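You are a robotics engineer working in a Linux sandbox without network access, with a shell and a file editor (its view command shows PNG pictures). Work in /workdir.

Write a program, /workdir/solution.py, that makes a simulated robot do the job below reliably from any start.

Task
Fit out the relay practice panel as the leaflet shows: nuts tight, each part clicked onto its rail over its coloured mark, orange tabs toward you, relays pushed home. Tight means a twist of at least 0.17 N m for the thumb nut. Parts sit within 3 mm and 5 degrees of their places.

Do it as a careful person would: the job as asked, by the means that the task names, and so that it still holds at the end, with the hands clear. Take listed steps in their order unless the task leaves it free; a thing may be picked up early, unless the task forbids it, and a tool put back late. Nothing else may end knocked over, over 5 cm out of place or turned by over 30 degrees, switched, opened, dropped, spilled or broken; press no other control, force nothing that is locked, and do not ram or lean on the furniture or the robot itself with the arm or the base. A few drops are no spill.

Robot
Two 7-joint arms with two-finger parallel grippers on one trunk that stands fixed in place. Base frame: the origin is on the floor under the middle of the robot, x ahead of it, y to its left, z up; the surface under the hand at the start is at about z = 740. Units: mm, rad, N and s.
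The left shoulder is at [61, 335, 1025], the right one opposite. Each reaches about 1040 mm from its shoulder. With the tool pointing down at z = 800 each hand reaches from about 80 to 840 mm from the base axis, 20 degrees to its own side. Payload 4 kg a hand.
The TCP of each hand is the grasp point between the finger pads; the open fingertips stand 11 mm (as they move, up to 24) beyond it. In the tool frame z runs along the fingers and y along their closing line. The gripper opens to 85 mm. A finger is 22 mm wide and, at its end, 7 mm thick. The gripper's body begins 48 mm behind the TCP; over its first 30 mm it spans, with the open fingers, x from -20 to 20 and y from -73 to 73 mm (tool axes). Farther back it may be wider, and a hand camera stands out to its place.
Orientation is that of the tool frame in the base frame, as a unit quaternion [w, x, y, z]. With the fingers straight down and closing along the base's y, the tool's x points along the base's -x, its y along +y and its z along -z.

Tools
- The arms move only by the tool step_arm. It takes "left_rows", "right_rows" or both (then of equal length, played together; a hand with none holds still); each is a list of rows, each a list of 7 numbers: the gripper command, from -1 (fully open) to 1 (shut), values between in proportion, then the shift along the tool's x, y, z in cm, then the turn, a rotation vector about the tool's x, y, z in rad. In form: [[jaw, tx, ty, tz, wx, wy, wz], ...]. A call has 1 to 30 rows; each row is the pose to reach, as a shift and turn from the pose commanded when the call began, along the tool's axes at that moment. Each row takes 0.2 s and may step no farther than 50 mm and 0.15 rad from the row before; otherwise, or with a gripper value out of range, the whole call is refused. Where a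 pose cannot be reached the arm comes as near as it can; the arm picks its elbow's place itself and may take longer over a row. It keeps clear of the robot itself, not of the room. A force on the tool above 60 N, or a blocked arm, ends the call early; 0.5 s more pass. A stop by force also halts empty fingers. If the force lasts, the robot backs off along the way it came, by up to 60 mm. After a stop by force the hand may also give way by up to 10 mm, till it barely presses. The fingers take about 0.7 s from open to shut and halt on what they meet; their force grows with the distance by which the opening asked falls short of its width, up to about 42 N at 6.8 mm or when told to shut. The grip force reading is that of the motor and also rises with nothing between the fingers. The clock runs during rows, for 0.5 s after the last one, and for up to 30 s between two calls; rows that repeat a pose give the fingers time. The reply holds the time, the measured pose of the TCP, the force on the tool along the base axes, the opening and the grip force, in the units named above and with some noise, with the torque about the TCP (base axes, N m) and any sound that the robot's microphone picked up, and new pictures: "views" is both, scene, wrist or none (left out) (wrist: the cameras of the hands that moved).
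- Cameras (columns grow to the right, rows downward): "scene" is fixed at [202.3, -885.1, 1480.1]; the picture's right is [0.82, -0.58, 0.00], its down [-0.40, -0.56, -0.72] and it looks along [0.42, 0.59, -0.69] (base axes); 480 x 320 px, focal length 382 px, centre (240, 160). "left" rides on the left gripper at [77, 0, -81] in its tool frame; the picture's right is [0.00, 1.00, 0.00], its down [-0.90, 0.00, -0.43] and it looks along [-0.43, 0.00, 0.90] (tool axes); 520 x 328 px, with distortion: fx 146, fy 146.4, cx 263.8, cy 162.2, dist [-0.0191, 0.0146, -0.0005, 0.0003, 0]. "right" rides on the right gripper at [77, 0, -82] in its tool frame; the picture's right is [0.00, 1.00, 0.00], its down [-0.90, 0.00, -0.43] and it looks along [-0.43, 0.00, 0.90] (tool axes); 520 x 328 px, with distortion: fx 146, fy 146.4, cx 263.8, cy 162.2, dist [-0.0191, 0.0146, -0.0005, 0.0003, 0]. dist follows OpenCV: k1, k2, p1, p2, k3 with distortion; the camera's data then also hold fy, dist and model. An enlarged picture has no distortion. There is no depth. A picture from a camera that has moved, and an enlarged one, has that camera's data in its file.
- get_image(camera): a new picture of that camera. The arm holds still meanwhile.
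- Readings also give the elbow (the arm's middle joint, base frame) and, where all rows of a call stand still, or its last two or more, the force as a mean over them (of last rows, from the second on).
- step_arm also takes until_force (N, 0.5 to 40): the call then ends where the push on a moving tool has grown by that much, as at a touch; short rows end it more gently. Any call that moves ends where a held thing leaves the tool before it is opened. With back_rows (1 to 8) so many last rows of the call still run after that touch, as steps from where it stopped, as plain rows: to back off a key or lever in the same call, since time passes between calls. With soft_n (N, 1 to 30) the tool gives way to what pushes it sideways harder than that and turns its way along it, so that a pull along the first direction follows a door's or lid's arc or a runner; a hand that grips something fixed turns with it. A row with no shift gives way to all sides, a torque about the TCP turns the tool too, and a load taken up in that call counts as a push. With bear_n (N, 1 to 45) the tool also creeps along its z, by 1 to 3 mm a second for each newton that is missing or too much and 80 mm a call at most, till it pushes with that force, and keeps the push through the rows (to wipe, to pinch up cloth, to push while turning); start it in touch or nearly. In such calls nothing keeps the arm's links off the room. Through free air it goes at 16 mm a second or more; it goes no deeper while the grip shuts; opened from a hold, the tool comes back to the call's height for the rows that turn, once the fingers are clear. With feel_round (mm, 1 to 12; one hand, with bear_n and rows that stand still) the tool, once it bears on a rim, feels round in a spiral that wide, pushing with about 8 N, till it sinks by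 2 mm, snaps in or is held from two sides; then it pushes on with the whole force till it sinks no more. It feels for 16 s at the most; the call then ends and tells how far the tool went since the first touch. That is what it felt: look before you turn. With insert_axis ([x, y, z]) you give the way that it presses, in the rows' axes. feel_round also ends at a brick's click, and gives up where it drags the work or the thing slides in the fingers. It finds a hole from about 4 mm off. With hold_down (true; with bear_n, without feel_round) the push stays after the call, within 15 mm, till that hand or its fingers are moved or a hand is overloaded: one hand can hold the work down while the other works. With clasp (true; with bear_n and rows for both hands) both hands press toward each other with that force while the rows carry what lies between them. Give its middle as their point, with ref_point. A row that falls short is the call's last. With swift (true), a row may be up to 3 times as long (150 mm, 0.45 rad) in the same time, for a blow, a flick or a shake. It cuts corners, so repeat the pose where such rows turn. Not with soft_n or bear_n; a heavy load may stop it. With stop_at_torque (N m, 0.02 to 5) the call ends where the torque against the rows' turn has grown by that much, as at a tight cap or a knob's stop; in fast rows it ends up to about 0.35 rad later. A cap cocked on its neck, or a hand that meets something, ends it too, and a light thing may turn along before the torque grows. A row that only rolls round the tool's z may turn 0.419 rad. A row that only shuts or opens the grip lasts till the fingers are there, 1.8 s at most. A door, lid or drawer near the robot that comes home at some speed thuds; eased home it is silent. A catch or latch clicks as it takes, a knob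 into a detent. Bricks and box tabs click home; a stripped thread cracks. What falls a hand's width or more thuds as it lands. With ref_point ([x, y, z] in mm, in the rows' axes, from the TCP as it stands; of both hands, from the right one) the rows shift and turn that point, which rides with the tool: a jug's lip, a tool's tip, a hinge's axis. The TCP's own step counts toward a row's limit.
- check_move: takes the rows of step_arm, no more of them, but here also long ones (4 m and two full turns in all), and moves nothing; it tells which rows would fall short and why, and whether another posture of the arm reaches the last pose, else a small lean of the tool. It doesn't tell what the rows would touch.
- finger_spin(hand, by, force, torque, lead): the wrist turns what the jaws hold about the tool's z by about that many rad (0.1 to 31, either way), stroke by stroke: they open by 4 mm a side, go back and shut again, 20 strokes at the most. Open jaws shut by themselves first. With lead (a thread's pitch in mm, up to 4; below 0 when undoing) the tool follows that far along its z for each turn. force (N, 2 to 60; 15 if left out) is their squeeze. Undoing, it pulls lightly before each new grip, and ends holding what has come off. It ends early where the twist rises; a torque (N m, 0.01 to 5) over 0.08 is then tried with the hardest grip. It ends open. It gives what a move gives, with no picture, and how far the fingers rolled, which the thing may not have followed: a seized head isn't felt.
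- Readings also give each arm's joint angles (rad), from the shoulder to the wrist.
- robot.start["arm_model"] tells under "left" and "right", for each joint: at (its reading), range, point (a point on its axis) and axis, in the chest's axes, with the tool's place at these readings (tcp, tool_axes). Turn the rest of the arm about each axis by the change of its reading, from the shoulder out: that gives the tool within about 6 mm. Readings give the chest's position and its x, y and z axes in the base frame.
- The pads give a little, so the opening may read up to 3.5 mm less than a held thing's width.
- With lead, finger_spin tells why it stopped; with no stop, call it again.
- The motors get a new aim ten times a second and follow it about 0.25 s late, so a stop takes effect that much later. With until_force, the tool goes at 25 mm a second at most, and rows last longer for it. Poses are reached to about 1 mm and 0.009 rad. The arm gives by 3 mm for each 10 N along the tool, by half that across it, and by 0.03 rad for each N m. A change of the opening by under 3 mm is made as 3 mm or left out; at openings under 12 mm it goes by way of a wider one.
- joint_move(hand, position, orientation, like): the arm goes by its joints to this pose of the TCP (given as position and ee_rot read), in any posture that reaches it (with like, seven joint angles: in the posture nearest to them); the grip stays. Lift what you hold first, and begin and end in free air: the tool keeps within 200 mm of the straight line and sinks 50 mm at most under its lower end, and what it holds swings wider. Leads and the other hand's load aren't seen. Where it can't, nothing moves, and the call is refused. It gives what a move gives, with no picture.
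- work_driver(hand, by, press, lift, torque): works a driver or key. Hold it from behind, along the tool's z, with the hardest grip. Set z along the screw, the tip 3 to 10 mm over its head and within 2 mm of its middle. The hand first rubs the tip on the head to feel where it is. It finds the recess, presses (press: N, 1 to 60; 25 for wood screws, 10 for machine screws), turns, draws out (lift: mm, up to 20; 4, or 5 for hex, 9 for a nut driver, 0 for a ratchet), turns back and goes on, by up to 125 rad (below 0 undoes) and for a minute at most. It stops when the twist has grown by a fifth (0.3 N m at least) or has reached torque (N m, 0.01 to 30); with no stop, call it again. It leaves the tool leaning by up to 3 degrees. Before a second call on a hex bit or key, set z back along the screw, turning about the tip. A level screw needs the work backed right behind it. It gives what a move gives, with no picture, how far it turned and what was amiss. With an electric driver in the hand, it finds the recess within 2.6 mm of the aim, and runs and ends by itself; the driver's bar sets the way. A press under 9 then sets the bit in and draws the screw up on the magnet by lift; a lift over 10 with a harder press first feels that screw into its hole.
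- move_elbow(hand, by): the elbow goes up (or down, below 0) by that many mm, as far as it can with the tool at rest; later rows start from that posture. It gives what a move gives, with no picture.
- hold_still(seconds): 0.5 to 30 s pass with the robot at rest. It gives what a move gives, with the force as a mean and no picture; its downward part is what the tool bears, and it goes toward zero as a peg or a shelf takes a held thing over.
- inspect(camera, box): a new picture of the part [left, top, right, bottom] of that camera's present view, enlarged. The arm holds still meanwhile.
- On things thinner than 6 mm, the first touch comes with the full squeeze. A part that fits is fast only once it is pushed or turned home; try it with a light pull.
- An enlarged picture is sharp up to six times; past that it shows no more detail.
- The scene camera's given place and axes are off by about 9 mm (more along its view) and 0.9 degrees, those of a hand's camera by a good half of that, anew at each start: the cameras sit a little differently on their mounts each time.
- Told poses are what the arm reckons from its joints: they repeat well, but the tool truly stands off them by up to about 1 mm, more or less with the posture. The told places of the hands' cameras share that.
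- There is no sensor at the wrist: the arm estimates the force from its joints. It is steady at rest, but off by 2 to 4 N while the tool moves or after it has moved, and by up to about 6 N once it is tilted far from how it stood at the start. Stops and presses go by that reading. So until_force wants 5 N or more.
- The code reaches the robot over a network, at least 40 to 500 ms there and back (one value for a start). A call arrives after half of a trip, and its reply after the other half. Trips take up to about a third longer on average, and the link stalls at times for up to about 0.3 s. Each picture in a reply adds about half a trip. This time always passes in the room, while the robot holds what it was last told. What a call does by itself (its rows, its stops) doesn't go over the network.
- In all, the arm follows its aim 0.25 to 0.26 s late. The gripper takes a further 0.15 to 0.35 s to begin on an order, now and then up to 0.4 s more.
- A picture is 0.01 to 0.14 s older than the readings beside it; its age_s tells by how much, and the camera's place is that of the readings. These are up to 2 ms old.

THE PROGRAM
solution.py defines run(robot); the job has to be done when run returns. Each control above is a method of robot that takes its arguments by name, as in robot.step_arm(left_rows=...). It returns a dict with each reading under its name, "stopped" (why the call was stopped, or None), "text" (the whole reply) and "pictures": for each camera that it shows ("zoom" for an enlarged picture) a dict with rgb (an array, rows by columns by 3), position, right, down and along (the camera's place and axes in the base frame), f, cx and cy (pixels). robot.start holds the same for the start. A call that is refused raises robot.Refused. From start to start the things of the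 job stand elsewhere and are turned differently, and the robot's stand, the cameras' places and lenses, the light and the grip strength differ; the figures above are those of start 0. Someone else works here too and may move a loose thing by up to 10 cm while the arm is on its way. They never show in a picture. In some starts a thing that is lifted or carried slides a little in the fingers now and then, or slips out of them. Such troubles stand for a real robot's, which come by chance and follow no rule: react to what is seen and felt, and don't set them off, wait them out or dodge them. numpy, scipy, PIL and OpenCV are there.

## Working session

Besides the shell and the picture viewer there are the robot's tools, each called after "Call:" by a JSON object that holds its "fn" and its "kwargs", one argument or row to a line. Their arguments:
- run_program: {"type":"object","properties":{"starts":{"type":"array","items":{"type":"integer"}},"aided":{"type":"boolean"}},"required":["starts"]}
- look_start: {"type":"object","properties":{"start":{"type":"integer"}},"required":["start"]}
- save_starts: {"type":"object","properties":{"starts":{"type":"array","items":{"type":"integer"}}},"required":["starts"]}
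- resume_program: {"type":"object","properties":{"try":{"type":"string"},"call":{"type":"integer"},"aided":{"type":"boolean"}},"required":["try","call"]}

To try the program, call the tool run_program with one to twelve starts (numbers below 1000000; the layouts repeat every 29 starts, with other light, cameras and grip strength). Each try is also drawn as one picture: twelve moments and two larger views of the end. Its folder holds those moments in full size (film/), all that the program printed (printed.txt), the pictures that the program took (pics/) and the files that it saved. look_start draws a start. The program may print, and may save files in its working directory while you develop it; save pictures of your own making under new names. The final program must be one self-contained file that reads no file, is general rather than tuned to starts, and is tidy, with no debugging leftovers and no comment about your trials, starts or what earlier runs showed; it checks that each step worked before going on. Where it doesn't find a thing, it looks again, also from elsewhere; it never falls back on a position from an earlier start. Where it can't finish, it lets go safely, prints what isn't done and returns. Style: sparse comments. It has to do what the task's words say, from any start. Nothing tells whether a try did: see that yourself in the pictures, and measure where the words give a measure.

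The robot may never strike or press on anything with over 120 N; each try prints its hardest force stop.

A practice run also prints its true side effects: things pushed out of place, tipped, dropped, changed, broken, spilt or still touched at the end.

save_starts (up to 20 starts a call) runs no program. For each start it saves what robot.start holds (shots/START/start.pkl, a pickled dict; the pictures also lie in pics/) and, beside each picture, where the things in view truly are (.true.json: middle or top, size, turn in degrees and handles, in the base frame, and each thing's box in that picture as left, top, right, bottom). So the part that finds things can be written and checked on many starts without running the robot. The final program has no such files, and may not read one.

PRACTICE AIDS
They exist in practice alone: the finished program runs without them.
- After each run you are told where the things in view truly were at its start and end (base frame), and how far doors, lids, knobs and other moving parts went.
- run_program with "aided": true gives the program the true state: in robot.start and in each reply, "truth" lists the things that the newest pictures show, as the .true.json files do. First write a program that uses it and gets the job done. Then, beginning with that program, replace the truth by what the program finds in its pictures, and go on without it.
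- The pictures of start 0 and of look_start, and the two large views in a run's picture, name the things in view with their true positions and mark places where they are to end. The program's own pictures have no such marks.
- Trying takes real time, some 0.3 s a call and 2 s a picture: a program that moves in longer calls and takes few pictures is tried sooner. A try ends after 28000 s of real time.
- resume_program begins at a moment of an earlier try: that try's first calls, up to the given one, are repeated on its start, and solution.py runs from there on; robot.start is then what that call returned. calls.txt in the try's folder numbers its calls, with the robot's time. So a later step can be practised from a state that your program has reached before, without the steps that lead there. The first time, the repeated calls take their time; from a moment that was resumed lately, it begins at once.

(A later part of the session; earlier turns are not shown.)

```bash
cd /workdir && cat src/h_work.py
```

```text
# ---------------------------------------------------------------- handling parts

class Handler(Planner):
    """Picks parts up, passes them from hand to hand and puts them down."""

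    def __init__(self, robot):
        super().__init__(robot)
        self.last_place = np.array([500.0, 0, TABLE])
        self.chosen = []
        self.surprises = 0

    def persist(self, move, *arguments, tries=40):
        """Repeats a move until it tells that its aim is reached, recovering from mishaps on the way."""
        reason = "it did not work"
        for _ in range(tries):
            try:
                if self.plate_lost:
                    self.search_plate()
                if move(*arguments):
                    return
            except (Trouble, ValueError) as trouble:
                reason = str(trouble)
                self.setbacks.update(self.chosen)
                self.recover()
        raise Trouble(reason)

    def recover(self):
        """Takes stock of the hands after a mishap and gets them clear."""
        for arm in self.arms:
            arm.rest()
            arm.aim = arm.tool
            if arm.load and arm.gap < 5:
                self.last_place, arm.load = arm.held[:3, 3], None
        for arm in sorted(self.arms, key=lambda arm: bool(arm.load)):
            other = self.other(arm)
            with contextlib.suppress(Trouble):
                if not arm.load and not arm.asked:
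                    arm.set_gap(arm.gap + 10)
                if room(arm.bodies(arm.tool), other.bodies(other.tool)) < 25:
                    arm.glide(arm.tool @ BACK_OFF)
                elif arm.tool[2, 3] < TABLE + 150:
                    arm.rise(TABLE + 160 - arm.tool[2, 3])

    def fetch(self, step):
        for attempt in range(5):
            if self.missing():
                self.search(self.last_place, attempt)
            if things := [thing for thing in self.loose if thing.kind is step.kind]:
                break
        else:
            raise Lost(f"the {step.name} is not to be seen")
        strays = [thing for thing in things
                  if clearance(*thing.body, self.panel()) < 8 and thing.middle[2] > TABLE + 16]
        wanted = (strays or things)[0]
        way_on = self.ways(step, wanted.middle)
        options = [(self.best_pick(thing, way_on), thing) for thing in strays or things]
        if not any(hold for hold, _ in options):
            neighbours = [other for other in self.loose if clearance(*wanted.body, [other.body]) < 30]
            options = [(cheapest(self.picks(thing)), thing) for thing in neighbours if thing is not wanted]
        hold, thing = min(options, key=lambda option: option[0].cost if option[0] else np.inf, default=(None, None))
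        if not hold:
            self.loose.remove(wanted)
            self.last_place = wanted.middle
            raise Trouble(f"the {step.name} cannot be taken hold of")
        self.chosen = [(hold.arm, hold.grip)]
        self.pick(thing, hold)

    def pick(self, thing, hold):
        arm, grip = hold.arm, hold.grip
        self.last_place = thing.middle
        arm.asked = min(grip.width + 9 + min(hold.room, 11), OPEN)
        tool = hold.frame @ grip.tool
        up = unit(Z - tool[2, 1] * tool[:3, 1])
        hover = max((arm.eased(pose(40 * up + (0, aside, HOVER - 40)) @ tool) for aside in (0, -50, 50)),
                    key=lambda above: (arm.reaches(above), min(8, room(arm.bodies(above), self.fixtures))))
        self.travel(arm, hover)
        views = [arm.look(thing.middle, 105)]
        watched = self.loose if self.surprises < 3 else [thing]
        gone = [other for other in watched if is_gone(other, views)]
        if not gone:
            arm.glide(pose(40 * up) @ tool, 70)
            views.append(arm.look(thing.middle, thing.shape.radius + 8))
            gone = [thing] if is_gone(thing, views[1:]) else []
        if gone:
            self.loose = [other for other in self.loose if other not in gone]
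            self.chosen = []
            self.surprises += 1
            raise Trouble("something has been moved")
        thing.in_doubt = apart(thing.frame, hold.frame)[1] > 0.1
        spread = ON_TABLE[:5] + (1e-4,) if thing.shape is NUT and abs(thing.frame[2, 2]) > 0.9 else ON_TABLE
        thing.frame = fit(*thing.body, views, spread)[0] @ inv(thing.frame) @ hold.frame
        tool = thing.frame @ grip.tool
        self.loose.remove(thing)
        self.surprises = 0
        arm.approach(pose(8 * up) @ tool, tool)
        self.take(arm, thing, grip)
        if arm.feel(shift(z=9) @ arm.tool):
            self.let_go(arm)
            raise Trouble("the part is stuck")
        self.lift(arm, hover)
        self.check_load(arm)

    def lift(self, arm, hover):
        """Raises a part, away from the table's edge as soon as there is room."""
        straight, inward, obstacles = arm.line(hover, 60), self.inward(arm.load.middle), self.obstacles()
        for late, share in itertools.product((0, 0.3, 0.6), (1, 0.5)):
            rows = [shift(*inward * share * np.clip(1.7 * (k + 1) / len(straight) - late, 0, 1)) @ row
                    for k, row in enumerate(straight)]
            if all(arm.chain.spans(row) and room(arm.bodies(row), obstacles) > 10 for row in rows):
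                return arm.move(rows)
        return arm.move(straight)

    def take(self, arm, thing, grip):
        """Shuts the fingers on a part, which squares it up between them."""
        arm.set_gap(0)
        if abs(arm.gap - grip.width) > 3.5:
            raise Trouble("the fingers did not shut on the part as they should")
        off = offset(thing.frame @ grip.tool, arm.tool) * (1, 0, 1, 0, 1, 0)
        arm.load, arm.grip = thing, dataclasses.replace(grip, tool=grip.tool @ nudge(off))
        thing.views = []

    def check_load(self, arm, helper=None):
        """Measures how a part lies in the fingers; tells whether that is as it was.

        A second hand near by looks too, and the part's pose is then the one that suits both."""
        thing = arm.load
        middle, radius = apply(arm.held, thing.shape.middle), thing.shape.radius + 8
        views = [arm.look(middle, radius, hand(helper.gap, helper.tool) if helper else ())]
        if arm.gap < 5:
            raise Trouble("the part has slipped out")
        thing.frame, score = fit_in_hand(thing.shape, arm.held, views[0])
        # Unless the part has plainly slid, the earlier pictures of this grip have a say too.
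        earlier = thing.views[-3:] if edge_score(thing.shape, arm.held, views) > 0.8 * score else []
        thing.views = [view.carried(arm.tool @ inv(view.tool)) for view in earlier] + views
        if earlier:
            thing.frame = max(thing.frame, arm.held, key=lambda frame: edge_score(thing.shape, frame, thing.views))
        if score < 0.3 or abs(arm.gap - arm.grip.width) > 4:
            thing.in_doubt = True
        if helper:
            views.append(helper.look(middle, radius, hand(arm.gap, arm.tool)))
        thing.orient(views)
        moved = apart(arm.held @ pose(thing.shape.middle), thing.frame @ pose(thing.shape.middle))
        arm.grip = dataclasses.replace(arm.grip, tool=inv(thing.frame) @ arm.tool)
        if helper:
            thing.frame = fit(*thing.body, views, (20, 20, 20, 1e-4, 1e-4, 1e-4))[0]
        return moved[0] < 3 and moved[1] < 0.06 and not thing.in_doubt

    def hand_over(self, giver, hold):
        taker, thing = hold.arm, giver.load
        self.travel(giver, hold.frame @ giver.grip.tool)
        if not self.check_load(giver):
            return
        taker.asked = hold.grip.width + 14
        self.travel(taker, hold.frame @ hold.grip.tool @ BACK_OFF, alone=False)
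        if not self.check_load(giver, taker):
            return
        tool = thing.frame @ hold.grip.tool
        taker.glide(tool @ shift(z=-35), 70)
        taker.approach(tool @ shift(z=-20), tool)
        self.take(taker, thing, hold.grip)
        giver.load = None
        giver.set_gap(giver.gap + 12)
        giver.glide(giver.aim @ BACK_OFF, 70)
        self.check_load(taker, giver)

    def set_aside(self, arm, way_on=None):
        """Puts a part down on the table, where it will be looked at afresh."""
        if not arm.load:
            return True
        steady = [rest @ twin for rest in arm.load.kind.rests + arm.load.kind.tumbles for twin in HALF_TURN]
        hold = self.lay_down(arm, way_on, steady) or self.lay_down(arm, None, [DOWN @ inv(arm.grip.tool)])
        if not hold:
            raise Trouble("there is no room to put the part down")
        tool = hold.frame @ arm.grip.tool
        self.travel(arm, arm.eased(shift(z=HOVER) @ tool))
        arm.glide(shift(z=50) @ tool, 70)
        arm.feel(shift(z=-8) @ tool, 6)
        self.last_place = apply(hold.frame, arm.load.shape.middle)
        self.let_go(arm)
        return True

    def let_go(self, arm):
        arm.load = None
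        arm.set_gap(arm.gap + 9)
        arm.rise(HOVER)


# ---------------------------------------------------------------- doing the job

NUT_TORQUE = 0.3
THREAD = 5.8  # how far a nut runs down its stud
FACING = -PI / 2  # the plate's heading with the orange tabs toward the robot


class Fitter(Handler):
    """Works through the leaflet."""

    def fit_part(self, step):
        self.setbacks.clear()
        if step.kind.shape is NUT:
            self.draw_near()
        if not self.missing():
            with contextlib.suppress(Trouble):
                self.persist(self.record, PLATE, self.plate, tries=3)
        self.persist(self.advance, step)
        if step.kind.shape is NUT:
            self.persist(self.tighten, self.fitted[-1], [], tries=12)

    def advance(self, step):
        """Takes the next move toward fitting a part; tells whether it is on its seat."""
        arm = next((arm for arm in self.arms if arm.load), None)
        if not arm:
            self.fetch(step)
            return False
        arm.load.moves += 1
        arm.load.in_doubt |= arm.load.moves > 8
        way_on = self.ways(step, arm.tool[:3, 3]) if arm.load.kind is step.kind and not arm.load.in_doubt else None
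        hold = way_on and way_on(arm, arm.grip)
        self.chosen = [(hold.arm, hold.grip)] if hold else []
        if not hold or hold.cost >= SET_ASIDE:
            self.set_aside(arm, way_on)
        elif hold.arm is not arm:
            self.hand_over(arm, hold)
        else:
            return self.seat(arm, inv(self.plate) @ hold.frame)
        return False

    def seat(self, arm, seat):
        thing = arm.load
        relay = pin_cue in thing.kind.cues
        clear = 21 if thing.shape in (RAIL, NUT) else 13
        # A terminal block comes down a little apart from its neighbour.
        aside = 4 if thing.shape is BLOCK else 0

        def tool(z, x=0.0):
            return self.plate @ shift(x, 0, z) @ seat @ arm.grip.tool

        def height():
            return (inv(self.plate @ seat) @ arm.held)[2, 3]

        self.travel(arm, arm.eased(tool(HOVER, aside)))
        if not (self.find_plate(arm) and self.check_load(arm)):
            return False
        arm.glide(tool(55, aside), 70)
        arm.approach(tool(clear + 8, aside))
        # What the camera tells worst is how far the part is from it, so further tries vary that.
        for farther, wary in ((0, relay), (2, relay), (-2, relay), (0, False)):
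            if not (self.find_plate(arm) and self.check_load(arm)):
                arm.rise(HOVER - clear)
                return False
            measured = arm.grip
            arm.grip = dataclasses.replace(measured, tool=measured.tool @ pose(farther * unit(arm.mount[:3, 3])))
            arm.clicked = False
            arm.feel(tool(clear + 4))
            arm.feel(tool(clear))
            unloaded = arm.force
            arm.feel(tool(-8), 6)
            if thing.shape in (RAIL, NUT):
                done = height() < (2.5 if thing.shape is RAIL else THREAD + 4) and arm.gap > 5
            else:
                done = height() < (8.3 if relay else 7) and self.push_home(arm, unloaded, wary)
            if done or self.lies_ready(arm, seat):
                self.let_go(arm)
                return (done or self.press_on_top(arm, thing, seat)) and self.check_seat(arm, thing, seat)
            arm.grip = measured
            if arm.feel(tool(clear + 8)) and arm.gap > 5 and height() < 4:
                self.let_go(arm)
                return self.check_seat(arm, thing, seat)
        thing.refuse()
        raise Trouble("the part does not go home")

    def push_home(self, arm, unloaded, wary=False):
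        """Presses down, harder and harder, until the part snaps in. wary: it should begin to yield well before that."""
        start = arm.tool[2, 3]
        for _ in range(14):
            load, sunk = arm.force - unloaded, start - arm.tool[2, 3]
            if arm.clicked or load[2] > (32 if wary and sunk < 0.8 else 50) or sunk > 6:
                break
            deeper = shift(*0.15 * load[:2], -min(4, (54 - load[2]) / 3)) @ arm.aim
            if arm.play(arm.line(deeper, 12) + [deeper])["stopped"]:
                break
        arm.play(arm.line(arm.tool, 30))
        return arm.clicked

    def lies_ready(self, arm, seat):
        """Whether the fingers have slid down a part that stands square on its seat."""
        if arm.load.shape in (RAIL, NUT) or (inv(self.plate @ seat) @ arm.held)[2, 3] > 0:
            return False
        self.check_load(arm)
        self.find_plate(arm)
        off = offset(self.plate @ seat, arm.held)
        return (abs(off) < (1.5, 1.5, 6, 0.05, 0.05, 0.05)).all()

    def press_on_top(self, arm, thing, seat):
        """Pushes a part home with the shut fingers, clear of the breaker's lever."""
        spot = (0, 7, 67.8) if thing.shape is BREAKER else (0, 0, thing.shape.corners[:, 2].max())
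        axes = (self.plate @ seat @ arm.grip.tool)[:3, :3]
        tip = -11 * np.clip(10 * axes[2, 0], -1, 1) * X + finger_reach(0) * Z
        self.last_place = apply(self.plate @ seat, spot)
        tool = pose(self.last_place - axes @ tip, axes)
        arm.set_gap(0)
        arm.glide(shift(z=22) @ tool, 70)
        arm.approach(shift(z=12) @ tool)
        unloaded = arm.force
        arm.feel(shift(z=-6) @ tool, 6)
        clicked = self.push_home(arm, unloaded)
        arm.rise(HOVER)
        return clicked

    def measure(self, arm, thing, spread, heights=(0,)):
        """How far a fitted part stands from its seat, and how well the picture bears that out."""
        self.find_plate(arm)
        seat = self.plate @ thing.frame
        view = arm.look(apply(seat, thing.shape.middle), thing.shape.radius + 8, self.panel(thing)[5:])
        frame, score = best_of(fit(thing.shape, seat @ shift(z=z), [view], spread) for z in heights)
        return offset(seat, frame), score

    def check_seat(self, arm, thing, seat):
        thing.frame = seat
        self.fitted.append(thing)
        with contextlib.suppress(Trouble):
            off, score = self.measure(arm, thing, ON_TABLE, [THREAD if thing.shape is NUT else 0])
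            if not arm.clicked and (score < 0.2 or np.linalg.norm(off[:2]) > 3):
                self.fitted.pop()
                self.last_place = (self.plate @ seat)[:3, 3]
        return thing in self.fitted

    def tighten(self, nut, rounds):
        """Grips a nut anew and spins it. It is tight when it is down and has twice resisted the full twist."""
        seat, obstacles = self.plate @ nut.frame, self.obstacles(nut)

        def effort(choice):
            arm, grip = choice
            return np.dot(apart(arm.tool, seat @ grip.tool), (0.01, 1)) + 2 * self.setbacks[choice]

        choices = sorted(itertools.product(self.arms, nut.kind.grips), key=effort)
        hold = next(filter(None, (self.hold(*choice, seat, obstacles, 0.06) for choice in choices)), None)
        if not hold:
            raise Trouble("the nut is out of reach")
        arm, self.chosen = hold.arm, [(hold.arm, hold.grip)]
        arm.asked = hold.grip.width + 10
        self.travel(arm, shift(z=55) @ seat @ hold.grip.tool)
        off, _ = self.measure(arm, nut, (0.01, 0.01, 20, 1e-4, 1e-4, 1e-4), (0, 3, 6))
        height = np.clip(off[2], 0, THREAD)
        tool = self.plate @ nut.frame @ shift(z=height) @ hold.grip.tool
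        arm.glide(shift(z=22) @ tool, 70)
        arm.approach(shift(z=10) @ tool, tool)
        # A nut that is snug gets a short turn only, as the loose plate might turn along.
        down = height < 1.5
        angle = 0.4 if down and any(rounds[-2:]) else 31
        reply = arm.call("finger_spin", hand=arm.name, by=angle, lead=1.0, torque=NUT_TORQUE)
        arm.aim = arm.tool
        arm.set_gap(hold.grip.width + 10)
        arm.rise(HOVER)
        rounds.append("rose to the torque" in str(reply["stopped"]))
        return down and rounds[-1] and sum(rounds) > 1

    def slide_plate(self, end_cost):
        """Slides and turns the plate over the table by one of its rails; tells whether it is as well as it can be."""
        path = self.slide_path(end_cost)
        left = apart(self.plate, path[-1])
        if left[0] < 5 and left[1] < 0.05:
            return True
        arm, handle, tools = self.stroke(path)
        self.chosen = [(arm, handle)]
        arm.asked = 46
        self.travel(arm, arm.eased(shift(z=HOVER) @ self.plate @ handle.tool))
        if not self.find_plate(arm):
            return False
        tool = self.plate @ handle.tool
        arm.glide(shift(z=55) @ tool, 70)
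        arm.approach(shift(z=25) @ tool, tool)
        arm.set_gap(0)
        if abs(arm.gap - handle.width) > 3.5:
            raise Trouble("the fingers did not shut on the rail as they should")
        try:
            arm.move(tools)
        finally:
            self.plate = arm.tool @ inv(handle.tool)
        self.let_go(arm)
        self.find_plate(arm)
        return False

    def draw_near(self):
        """Draws the plate in if a stud is beyond the reach of both hands."""
        def overreach(places, angle):
            studs = places[..., None, :] + np.array(STUDS) @ rotation(angle * Z)[:2, :2].T
            reach = np.minimum(*(np.linalg.norm(studs - arm.chain.shoulder[:2], axis=-1) for arm in self.arms))
            return np.maximum(reach.max(-1) - 685, 0)

        self.persist(lambda: overreach(self.plate[:2, 3], heading(self.plate)) < 18
                     or self.slide_plate(lambda places, angle: 3 * overreach(places, angle)), tries=8)

    def turn_to_face(self):
        def askew(angle):
            return abs(wrap(angle - FACING))

        self.persist(lambda: askew(heading(self.plate)) < 0.06
                     or self.slide_plate(lambda places, angle: np.full(places.shape[:2], 2e4 * askew(angle))), tries=10)
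        if askew(heading(self.plate)) > 0.15:
            raise Trouble("there is no room to turn the plate")

    def clear_hands(self):
        self.plate_lost = False
        for arm in self.arms:
            with contextlib.suppress(Trouble):
                self.persist(self.set_aside, arm, tries=3)
        for arm in self.arms:
            with contextlib.suppress(Trouble):
                self.park(arm)


def run(robot):
    fitter = Fitter(robot)
    jobs = [("find the parts", functools.partial(fitter.persist, fitter.survey, tries=3))]
    jobs += [(f"fit the {step.name}", functools.partial(fitter.fit_part, step)) for step in STEPS]
    jobs += [("turn the orange tabs toward the robot", fitter.turn_to_face)]
    try:
        while jobs:
            jobs[0][1]()
            jobs.pop(0)
    except (Trouble, Lost) as trouble:
        print(f"Stopped: {trouble}. Not done:", "; ".join(name for name, _ in jobs))
    else:
        print("The panel is fitted out.")
    fitter.clear_hands()
```

```bash
cd /workdir && cat src/f_bench.py
```

```text
# ---------------------------------------------------------------- the bench: looking and getting about

DETOURS = [(-back, 0, rise) for rise, back in ((0, 0), (40, 0), (40, 50), (90, 0), (70, 110), (160, 40), (120, 190))]


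class Bench:
    """The arms, and what is known of the table."""

    def __init__(self, robot):
        self.arms = [Arm(robot, "left"), Arm(robot, "right")]
        self.plate = self.top = None
        self.plate_lost = False
        self.sweep_lines = itertools.cycle((560, 490, 620))
        self.yaws = collections.deque((0.5, 1.3, -0.3))  # rotated to look from another side after a vain search
        self.fixtures, self.loose = [], []
        self.fitted = []  # poses in the plate's frame
        self.records = collections.defaultdict(list)

    def other(self, arm):
        return self.arms[arm is self.arms[0]]

    def panel(self, without=None):
        if self.plate is None:
            return []
        bodies = [(PLATE, np.eye(4))] + [(STUD, shift(*stud)) for stud in STUDS]
        bodies += [thing.body for thing in self.fitted if thing is not without]
        return [(shape, self.plate @ frame) for shape, frame in bodies]

    def obstacles(self, without=None):
        return self.fixtures + self.panel(without) + [thing.body for thing in self.loose if thing is not without]

    def missing(self):
        known = self.loose + self.fitted + [arm.load for arm in self.arms if arm.load]
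        return collections.Counter(step.kind for step in STEPS) - collections.Counter(thing.kind for thing in known)

    def inward(self, place):
        """The level shift that takes a place well away from the table's edges."""
        cells = MAP[::5, ::5][self.top[::5, ::5]]
        return np.clip(place[..., :2], cells.min(0) + 140, cells.max(0) - 140) - place[..., :2]

    def travel(self, arm, target, alone=True):
        """Brings a hand to a pose through free air, a load over the table if it can. alone: the other arm makes way."""
        def brink(tools):
            return abs(self.inward(np.array(tools)[:, :3, 3])).max()

        other = self.other(arm)
        if alone:
            self.park(other)
        joints = arm.chain.solve(target)
        if joints is None:
            raise Trouble(f"the {arm.name} arm does not reach")
        obstacles = self.obstacles() + other.bodies(other.tool)
        needed = min(20, *(room(arm.bodies(end), obstacles) for end in (arm.aim, target))) - 3
        closest = min(340, *(arm.chain.stretch(end) for end in (arm.aim, target))) - 20
        for wary, detour, curve in itertools.product([True] * bool(arm.load) + [False], DETOURS, (0, 0.5, 1)):
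            rows = arm.route(target, joints, curve, detour)
            if wary and brink(rows) > brink([arm.aim, target]) + 25:
                continue
            halfway = [pose((a + b)[:3, 3] / 2, b[:3, :3]) for a, b in zip([arm.aim] + rows, rows)]
            if min(map(arm.chain.stretch, rows)) > closest and all(
                    room(bodies, obstacles) >= needed and lowest(bodies) > TABLE + 10
                    for bodies in map(arm.bodies, rows + halfway)):
                return arm.move(rows + [target])
        raise Trouble(f"no free way for the {arm.name} arm")

    def park(self, arm):
        if apart(arm.aim, arm.home)[0] > 10:
            self.travel(arm, arm.home, alone=False)
        if abs(arm.joints - arm.chain.solve(arm.home)).max() > 0.35 and not arm.load:
            with contextlib.suppress(Trouble):
                arm.swing(arm.home)

    def is_free(self, arm, tool):
        return arm.reaches(tool) and room(arm.bodies(tool), self.obstacles()) > 20

    def free_arms(self, place):
        """The empty hands, the one on the side of a place first."""
        return sorted((arm for arm in self.arms if not arm.load), key=lambda arm: -arm.side * place[1])

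    def look_from_two_sides(self, place, radius, distance=240):
        for arm, yaw in itertools.product(self.free_arms(place), (*self.yaws, 2.1, 2.9)):
            tools = [arm.eased(arm.viewpoint(place, distance, yaw) @ shift(y=y), place) for y in (-75, 75)]
            if all(self.is_free(arm, tool) for tool in tools):
                views = []
                for tool in sorted(tools, key=lambda tool: apart(arm.aim, tool)[0]):
                    self.travel(arm, tool)
                    views.append(arm.look(place, radius))
                return views
        return []

    def sweep(self):
        """Pictures of the whole table, for each arm; from another line each time."""
        views, x = {}, next(self.sweep_lines)
        for arm in self.arms:
            views[arm] = []
            for y in arm.side * np.array([590, 440, 290, 150, 40]):
                self.travel(arm, arm.viewpoint((x, y, TABLE), 400, PI / 2, 0.15))
                views[arm] += [arm.look((ahead, y, TABLE), 120) for ahead in (390, 610, 850)]
            arm.wood = wood_tint(views[arm][1:9:3])
            for view in views[arm]:
                view.wood = arm.wood
        return views

    def calibrate(self, arm):
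        """Finds how a hand's camera truly sits, from views of the plate's perforation."""
        sightings = []
        for yaw, lean in ((0.2, 0), (0.2, 0.5), (1.3, -0.45), (2.3, 0), (3.4, 0), (1.8, 0.4), (-0.4, 0.2), (0.8, 0)):
            tool = arm.viewpoint(self.plate[:3, 3], 250, yaw, lean)
            if self.is_free(arm, tool):
                self.travel(arm, tool)
                arm.rest()
                view = arm.look(self.plate[:3, 3], 105)
                if (seen := sight_plate(view, self.plate)) is not None:
                    sightings.append((view.camera, seen))
            for some in itertools.combinations(sightings, 5):
                error, plate, misfit = solve_mount(some)
                if misfit < 1.2:
                    arm.mount_error, self.plate = arm.mount_error @ error, plate
                    return error
        raise Trouble(f"the {arm.name} camera could not be calibrated")

    def survey(self):
        for arm in sorted(self.arms, key=lambda arm: -arm.side * arm.tool[1, 3]):
            self.park(arm)
        by_arm = self.sweep()
        views = sum(by_arm.values(), [])
        self.plate, score = search_plate(PLATE, self.arms[1].look((560, 0, TABLE), 260), [(560, 0)], 260)
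        if score < 0.3:
            raise Trouble("the plate was not found")
        self.find_table(views)
        for arm in self.arms[::-1]:
            error = self.calibrate(arm)
            for view in by_arm[arm]:
                view.camera = view.camera @ error
        self.find_table(views)
        bars = find_bars([(CHANNEL_KIND, TABLE), (KINDS["rail"], TABLE + REST_TOP)], 3, self.unexplained(views), views)
        self.fixtures += [bar.body for bar in bars if bar.kind is CHANNEL_KIND]
        self.loose = [bar for bar in bars if bar.kind is not CHANNEL_KIND]
        if len(bars) != 3 or len(self.loose) != 2:
            raise Trouble("the rails were not found")
        middle = (self.loose[0].middle + self.loose[1].middle) / 2
        self.fixtures.append((RAIL_REST, shift(*middle[:2], TABLE) @ turn(z=heading(self.loose[0].frame))))
        self.take_stock(views)
        return self.record(*self.fixtures[1])

    def find_table(self, views):
        clutter = clutter_map(views)
        self.top = table_top(clutter)
        leaflet = find_leaflet((clutter > 0.7) & (depth_in(self.top) > 3) & ~footprint(self.panel(), 15))
        self.fixtures, self.loose = [(LEAFLET, fit(LEAFLET, leaflet, views[2::3], reach=8)[0])], []

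    def unexplained(self, views, share=0.7):
        known = self.obstacles()
        clutter = clutter_map(views, known)
        shown = (depth_in(self.top) > 3) & ~np.isnan(clutter) & ~footprint(known, 6)
        return ndimage.binary_fill_holes((clutter > share) & shown) & shown

    def take_stock(self, views, share=0.7):
        """Strikes off what the pictures no longer show, and looks closely at whatever is new in them."""
        self.loose = [thing for thing in self.loose if not is_gone(thing, views)]
        rail = KINDS["rail"]
        if self.missing()[rail]:
            levels = [(rail, TABLE), (rail, TABLE + REST_TOP)]
            self.loose += find_bars(levels, self.missing()[rail], self.unexplained(views, share), views)
        mask = self.unexplained(views, share)
        small = [kind for kind in KINDS.values() if kind is not rail]
        for _ in range(40):
            patch = next_patch(mask)
            if not patch or not self.missing() and all(thing.likeness > 0.3 for thing in self.loose):
                break
            place = patch[1][:3, 3]
            close = self.look_from_two_sides(place, 62)
            thing = close and identify(kinds_by_colour(small, patch, close), place, close, radius=32)
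            if close and len(self.missing()) < 3 and not (thing and thing.likeness > 0.42):
                thing = likeliest([thing, *(find_tumbled(kind, place + 8 * Z, close, self.obstacles())
                                            for kind in self.missing() if kind is not rail)])
            mask &= ~footprint([patch, thing.body] if thing else [patch], 9)
            if thing:
                self.enter(thing)
                if thing.middle[2] > TABLE + 20:
                    mask &= self.unexplained(views, share)

    def enter(self, thing):
        """Adds a thing to the stock. If that makes one too many of its kind, the least likely is something else."""
        rivals = [other for other in self.loose if clashes(*thing.body, [other.body])]
        if any(other.likeness >= thing.likeness or other.shape is RAIL for other in rivals):
            return
        self.loose = [other for other in self.loose if other not in rivals]
        if not self.missing()[thing.kind]:
            self.loose.append(thing)
            thing = min((t for t in self.loose if t.kind is thing.kind), key=lambda t: t.likeness)
            self.loose.remove(thing)
            thing = identify([kind for kind in self.missing() if kind.shape is not RAIL], thing.middle, thing.views)
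        if thing:
            self.loose.append(thing)

    def record(self, shape, frame):
        """Keeps a picture of a thing from above, against which whatever falls on it later will stand out."""
        options = [(arm, arm.viewpoint(frame[:3, 3], 300, yaw)) for arm in self.arms for yaw in (0, 0.8, 1.6, 2.4)]
        for arm, tool in sorted(options, key=lambda option: np.dot(apart(option[0].tool, option[1]), (1, 50))):
            if self.is_free(arm, tool):
                self.travel(arm, tool)
                view = arm.look(frame[:3, 3], 165).carried(inv(frame))
                self.records[shape] = [(arm, view, len(self.fitted))] + self.records[shape][:3]
                return True
        return False

    def rummage(self, shape, frame, age=0):
        """Looks for what is missing on a thing that was recorded. age: how many records to go back."""
        if not self.records[shape] or not self.missing():
            return
        arm, before, fitted = self.records[shape][age % len(self.records[shape])]
        added = [(thing.shape, self.plate @ thing.frame) for thing in self.fitted[fitted:]]
        before = before.carried(frame)
        for _ in range(2 if shape is PLATE else 1):
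            self.travel(arm, arm.eased(before.tool))
            now = arm.look(frame[:3, 3], 165)
            if shape is PLATE:
                was, seen = (track_plate(assembly(*self.fitted), view, frame) for view in (before, now))
                if was is not None and seen is not None:
                    before = before.carried(seen @ inv(was))
                    self.plate = frame = seen
        for patch in changed_patches(before, now, shape, frame, added)[:3]:
            for kind in self.missing():
                views = self.look_from_two_sides(now.ground(patch.mean(0), frame[2, 3] + 25), kind.shape.radius + 35)
                place = locate_patch(patch, now, views) - 7 * Z
                if views and (thing := find_tumbled(kind, place, views + [now], self.obstacles(), patch)):
                    self.loose.append(thing)

    def search(self, place, attempt):
        """Looks for what is missing: round a place first, then on the plate and the channel, then all over."""
        self.take_stock(self.look_from_two_sides(np.r_[place[:2], TABLE], 190, 340))
        self.rummage(PLATE, self.plate, attempt)
        self.rummage(*self.fixtures[1])
        if self.missing():
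            self.yaws.rotate(-1)
            views = sum(self.sweep().values(), [])
            self.take_stock(views)
            self.take_stock(views, 0.3)

    def find_plate(self, arm):
        """Updates the loose plate's pose from where the hand is; tells whether it has kept its place."""
        between = (self.plate[:3, 3] + np.r_[arm.tool[:2, 3], self.plate[2, 3]]) / 2
        plate = track_plate(assembly(*self.fitted), arm.look(between, 100, arm.bodies(arm.tool)[3:]), self.plate)
        if plate is None:
            self.plate_lost = True
            raise Trouble("the plate is not where it was")
        self.plate, before = plate, self.plate
        return apart(before, plate)[0] < 5

    def search_plate(self):
        views = self.look_from_two_sides(self.plate[:3, 3], 190, 340)
        if views:
            shape, places = assembly(*self.fitted), self.plate[:3, 3] + spots((-75, 0, 75), (-75, 0, 75), [0])
            plate, score = best_of([fit(shape, self.plate, views), search_plate(shape, views[1], places, 45)])
            if score > 0.3:
                self.plate, self.plate_lost = plate, False
                return
        self.yaws.rotate(-1)
        raise Trouble("the plate was not found")
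```

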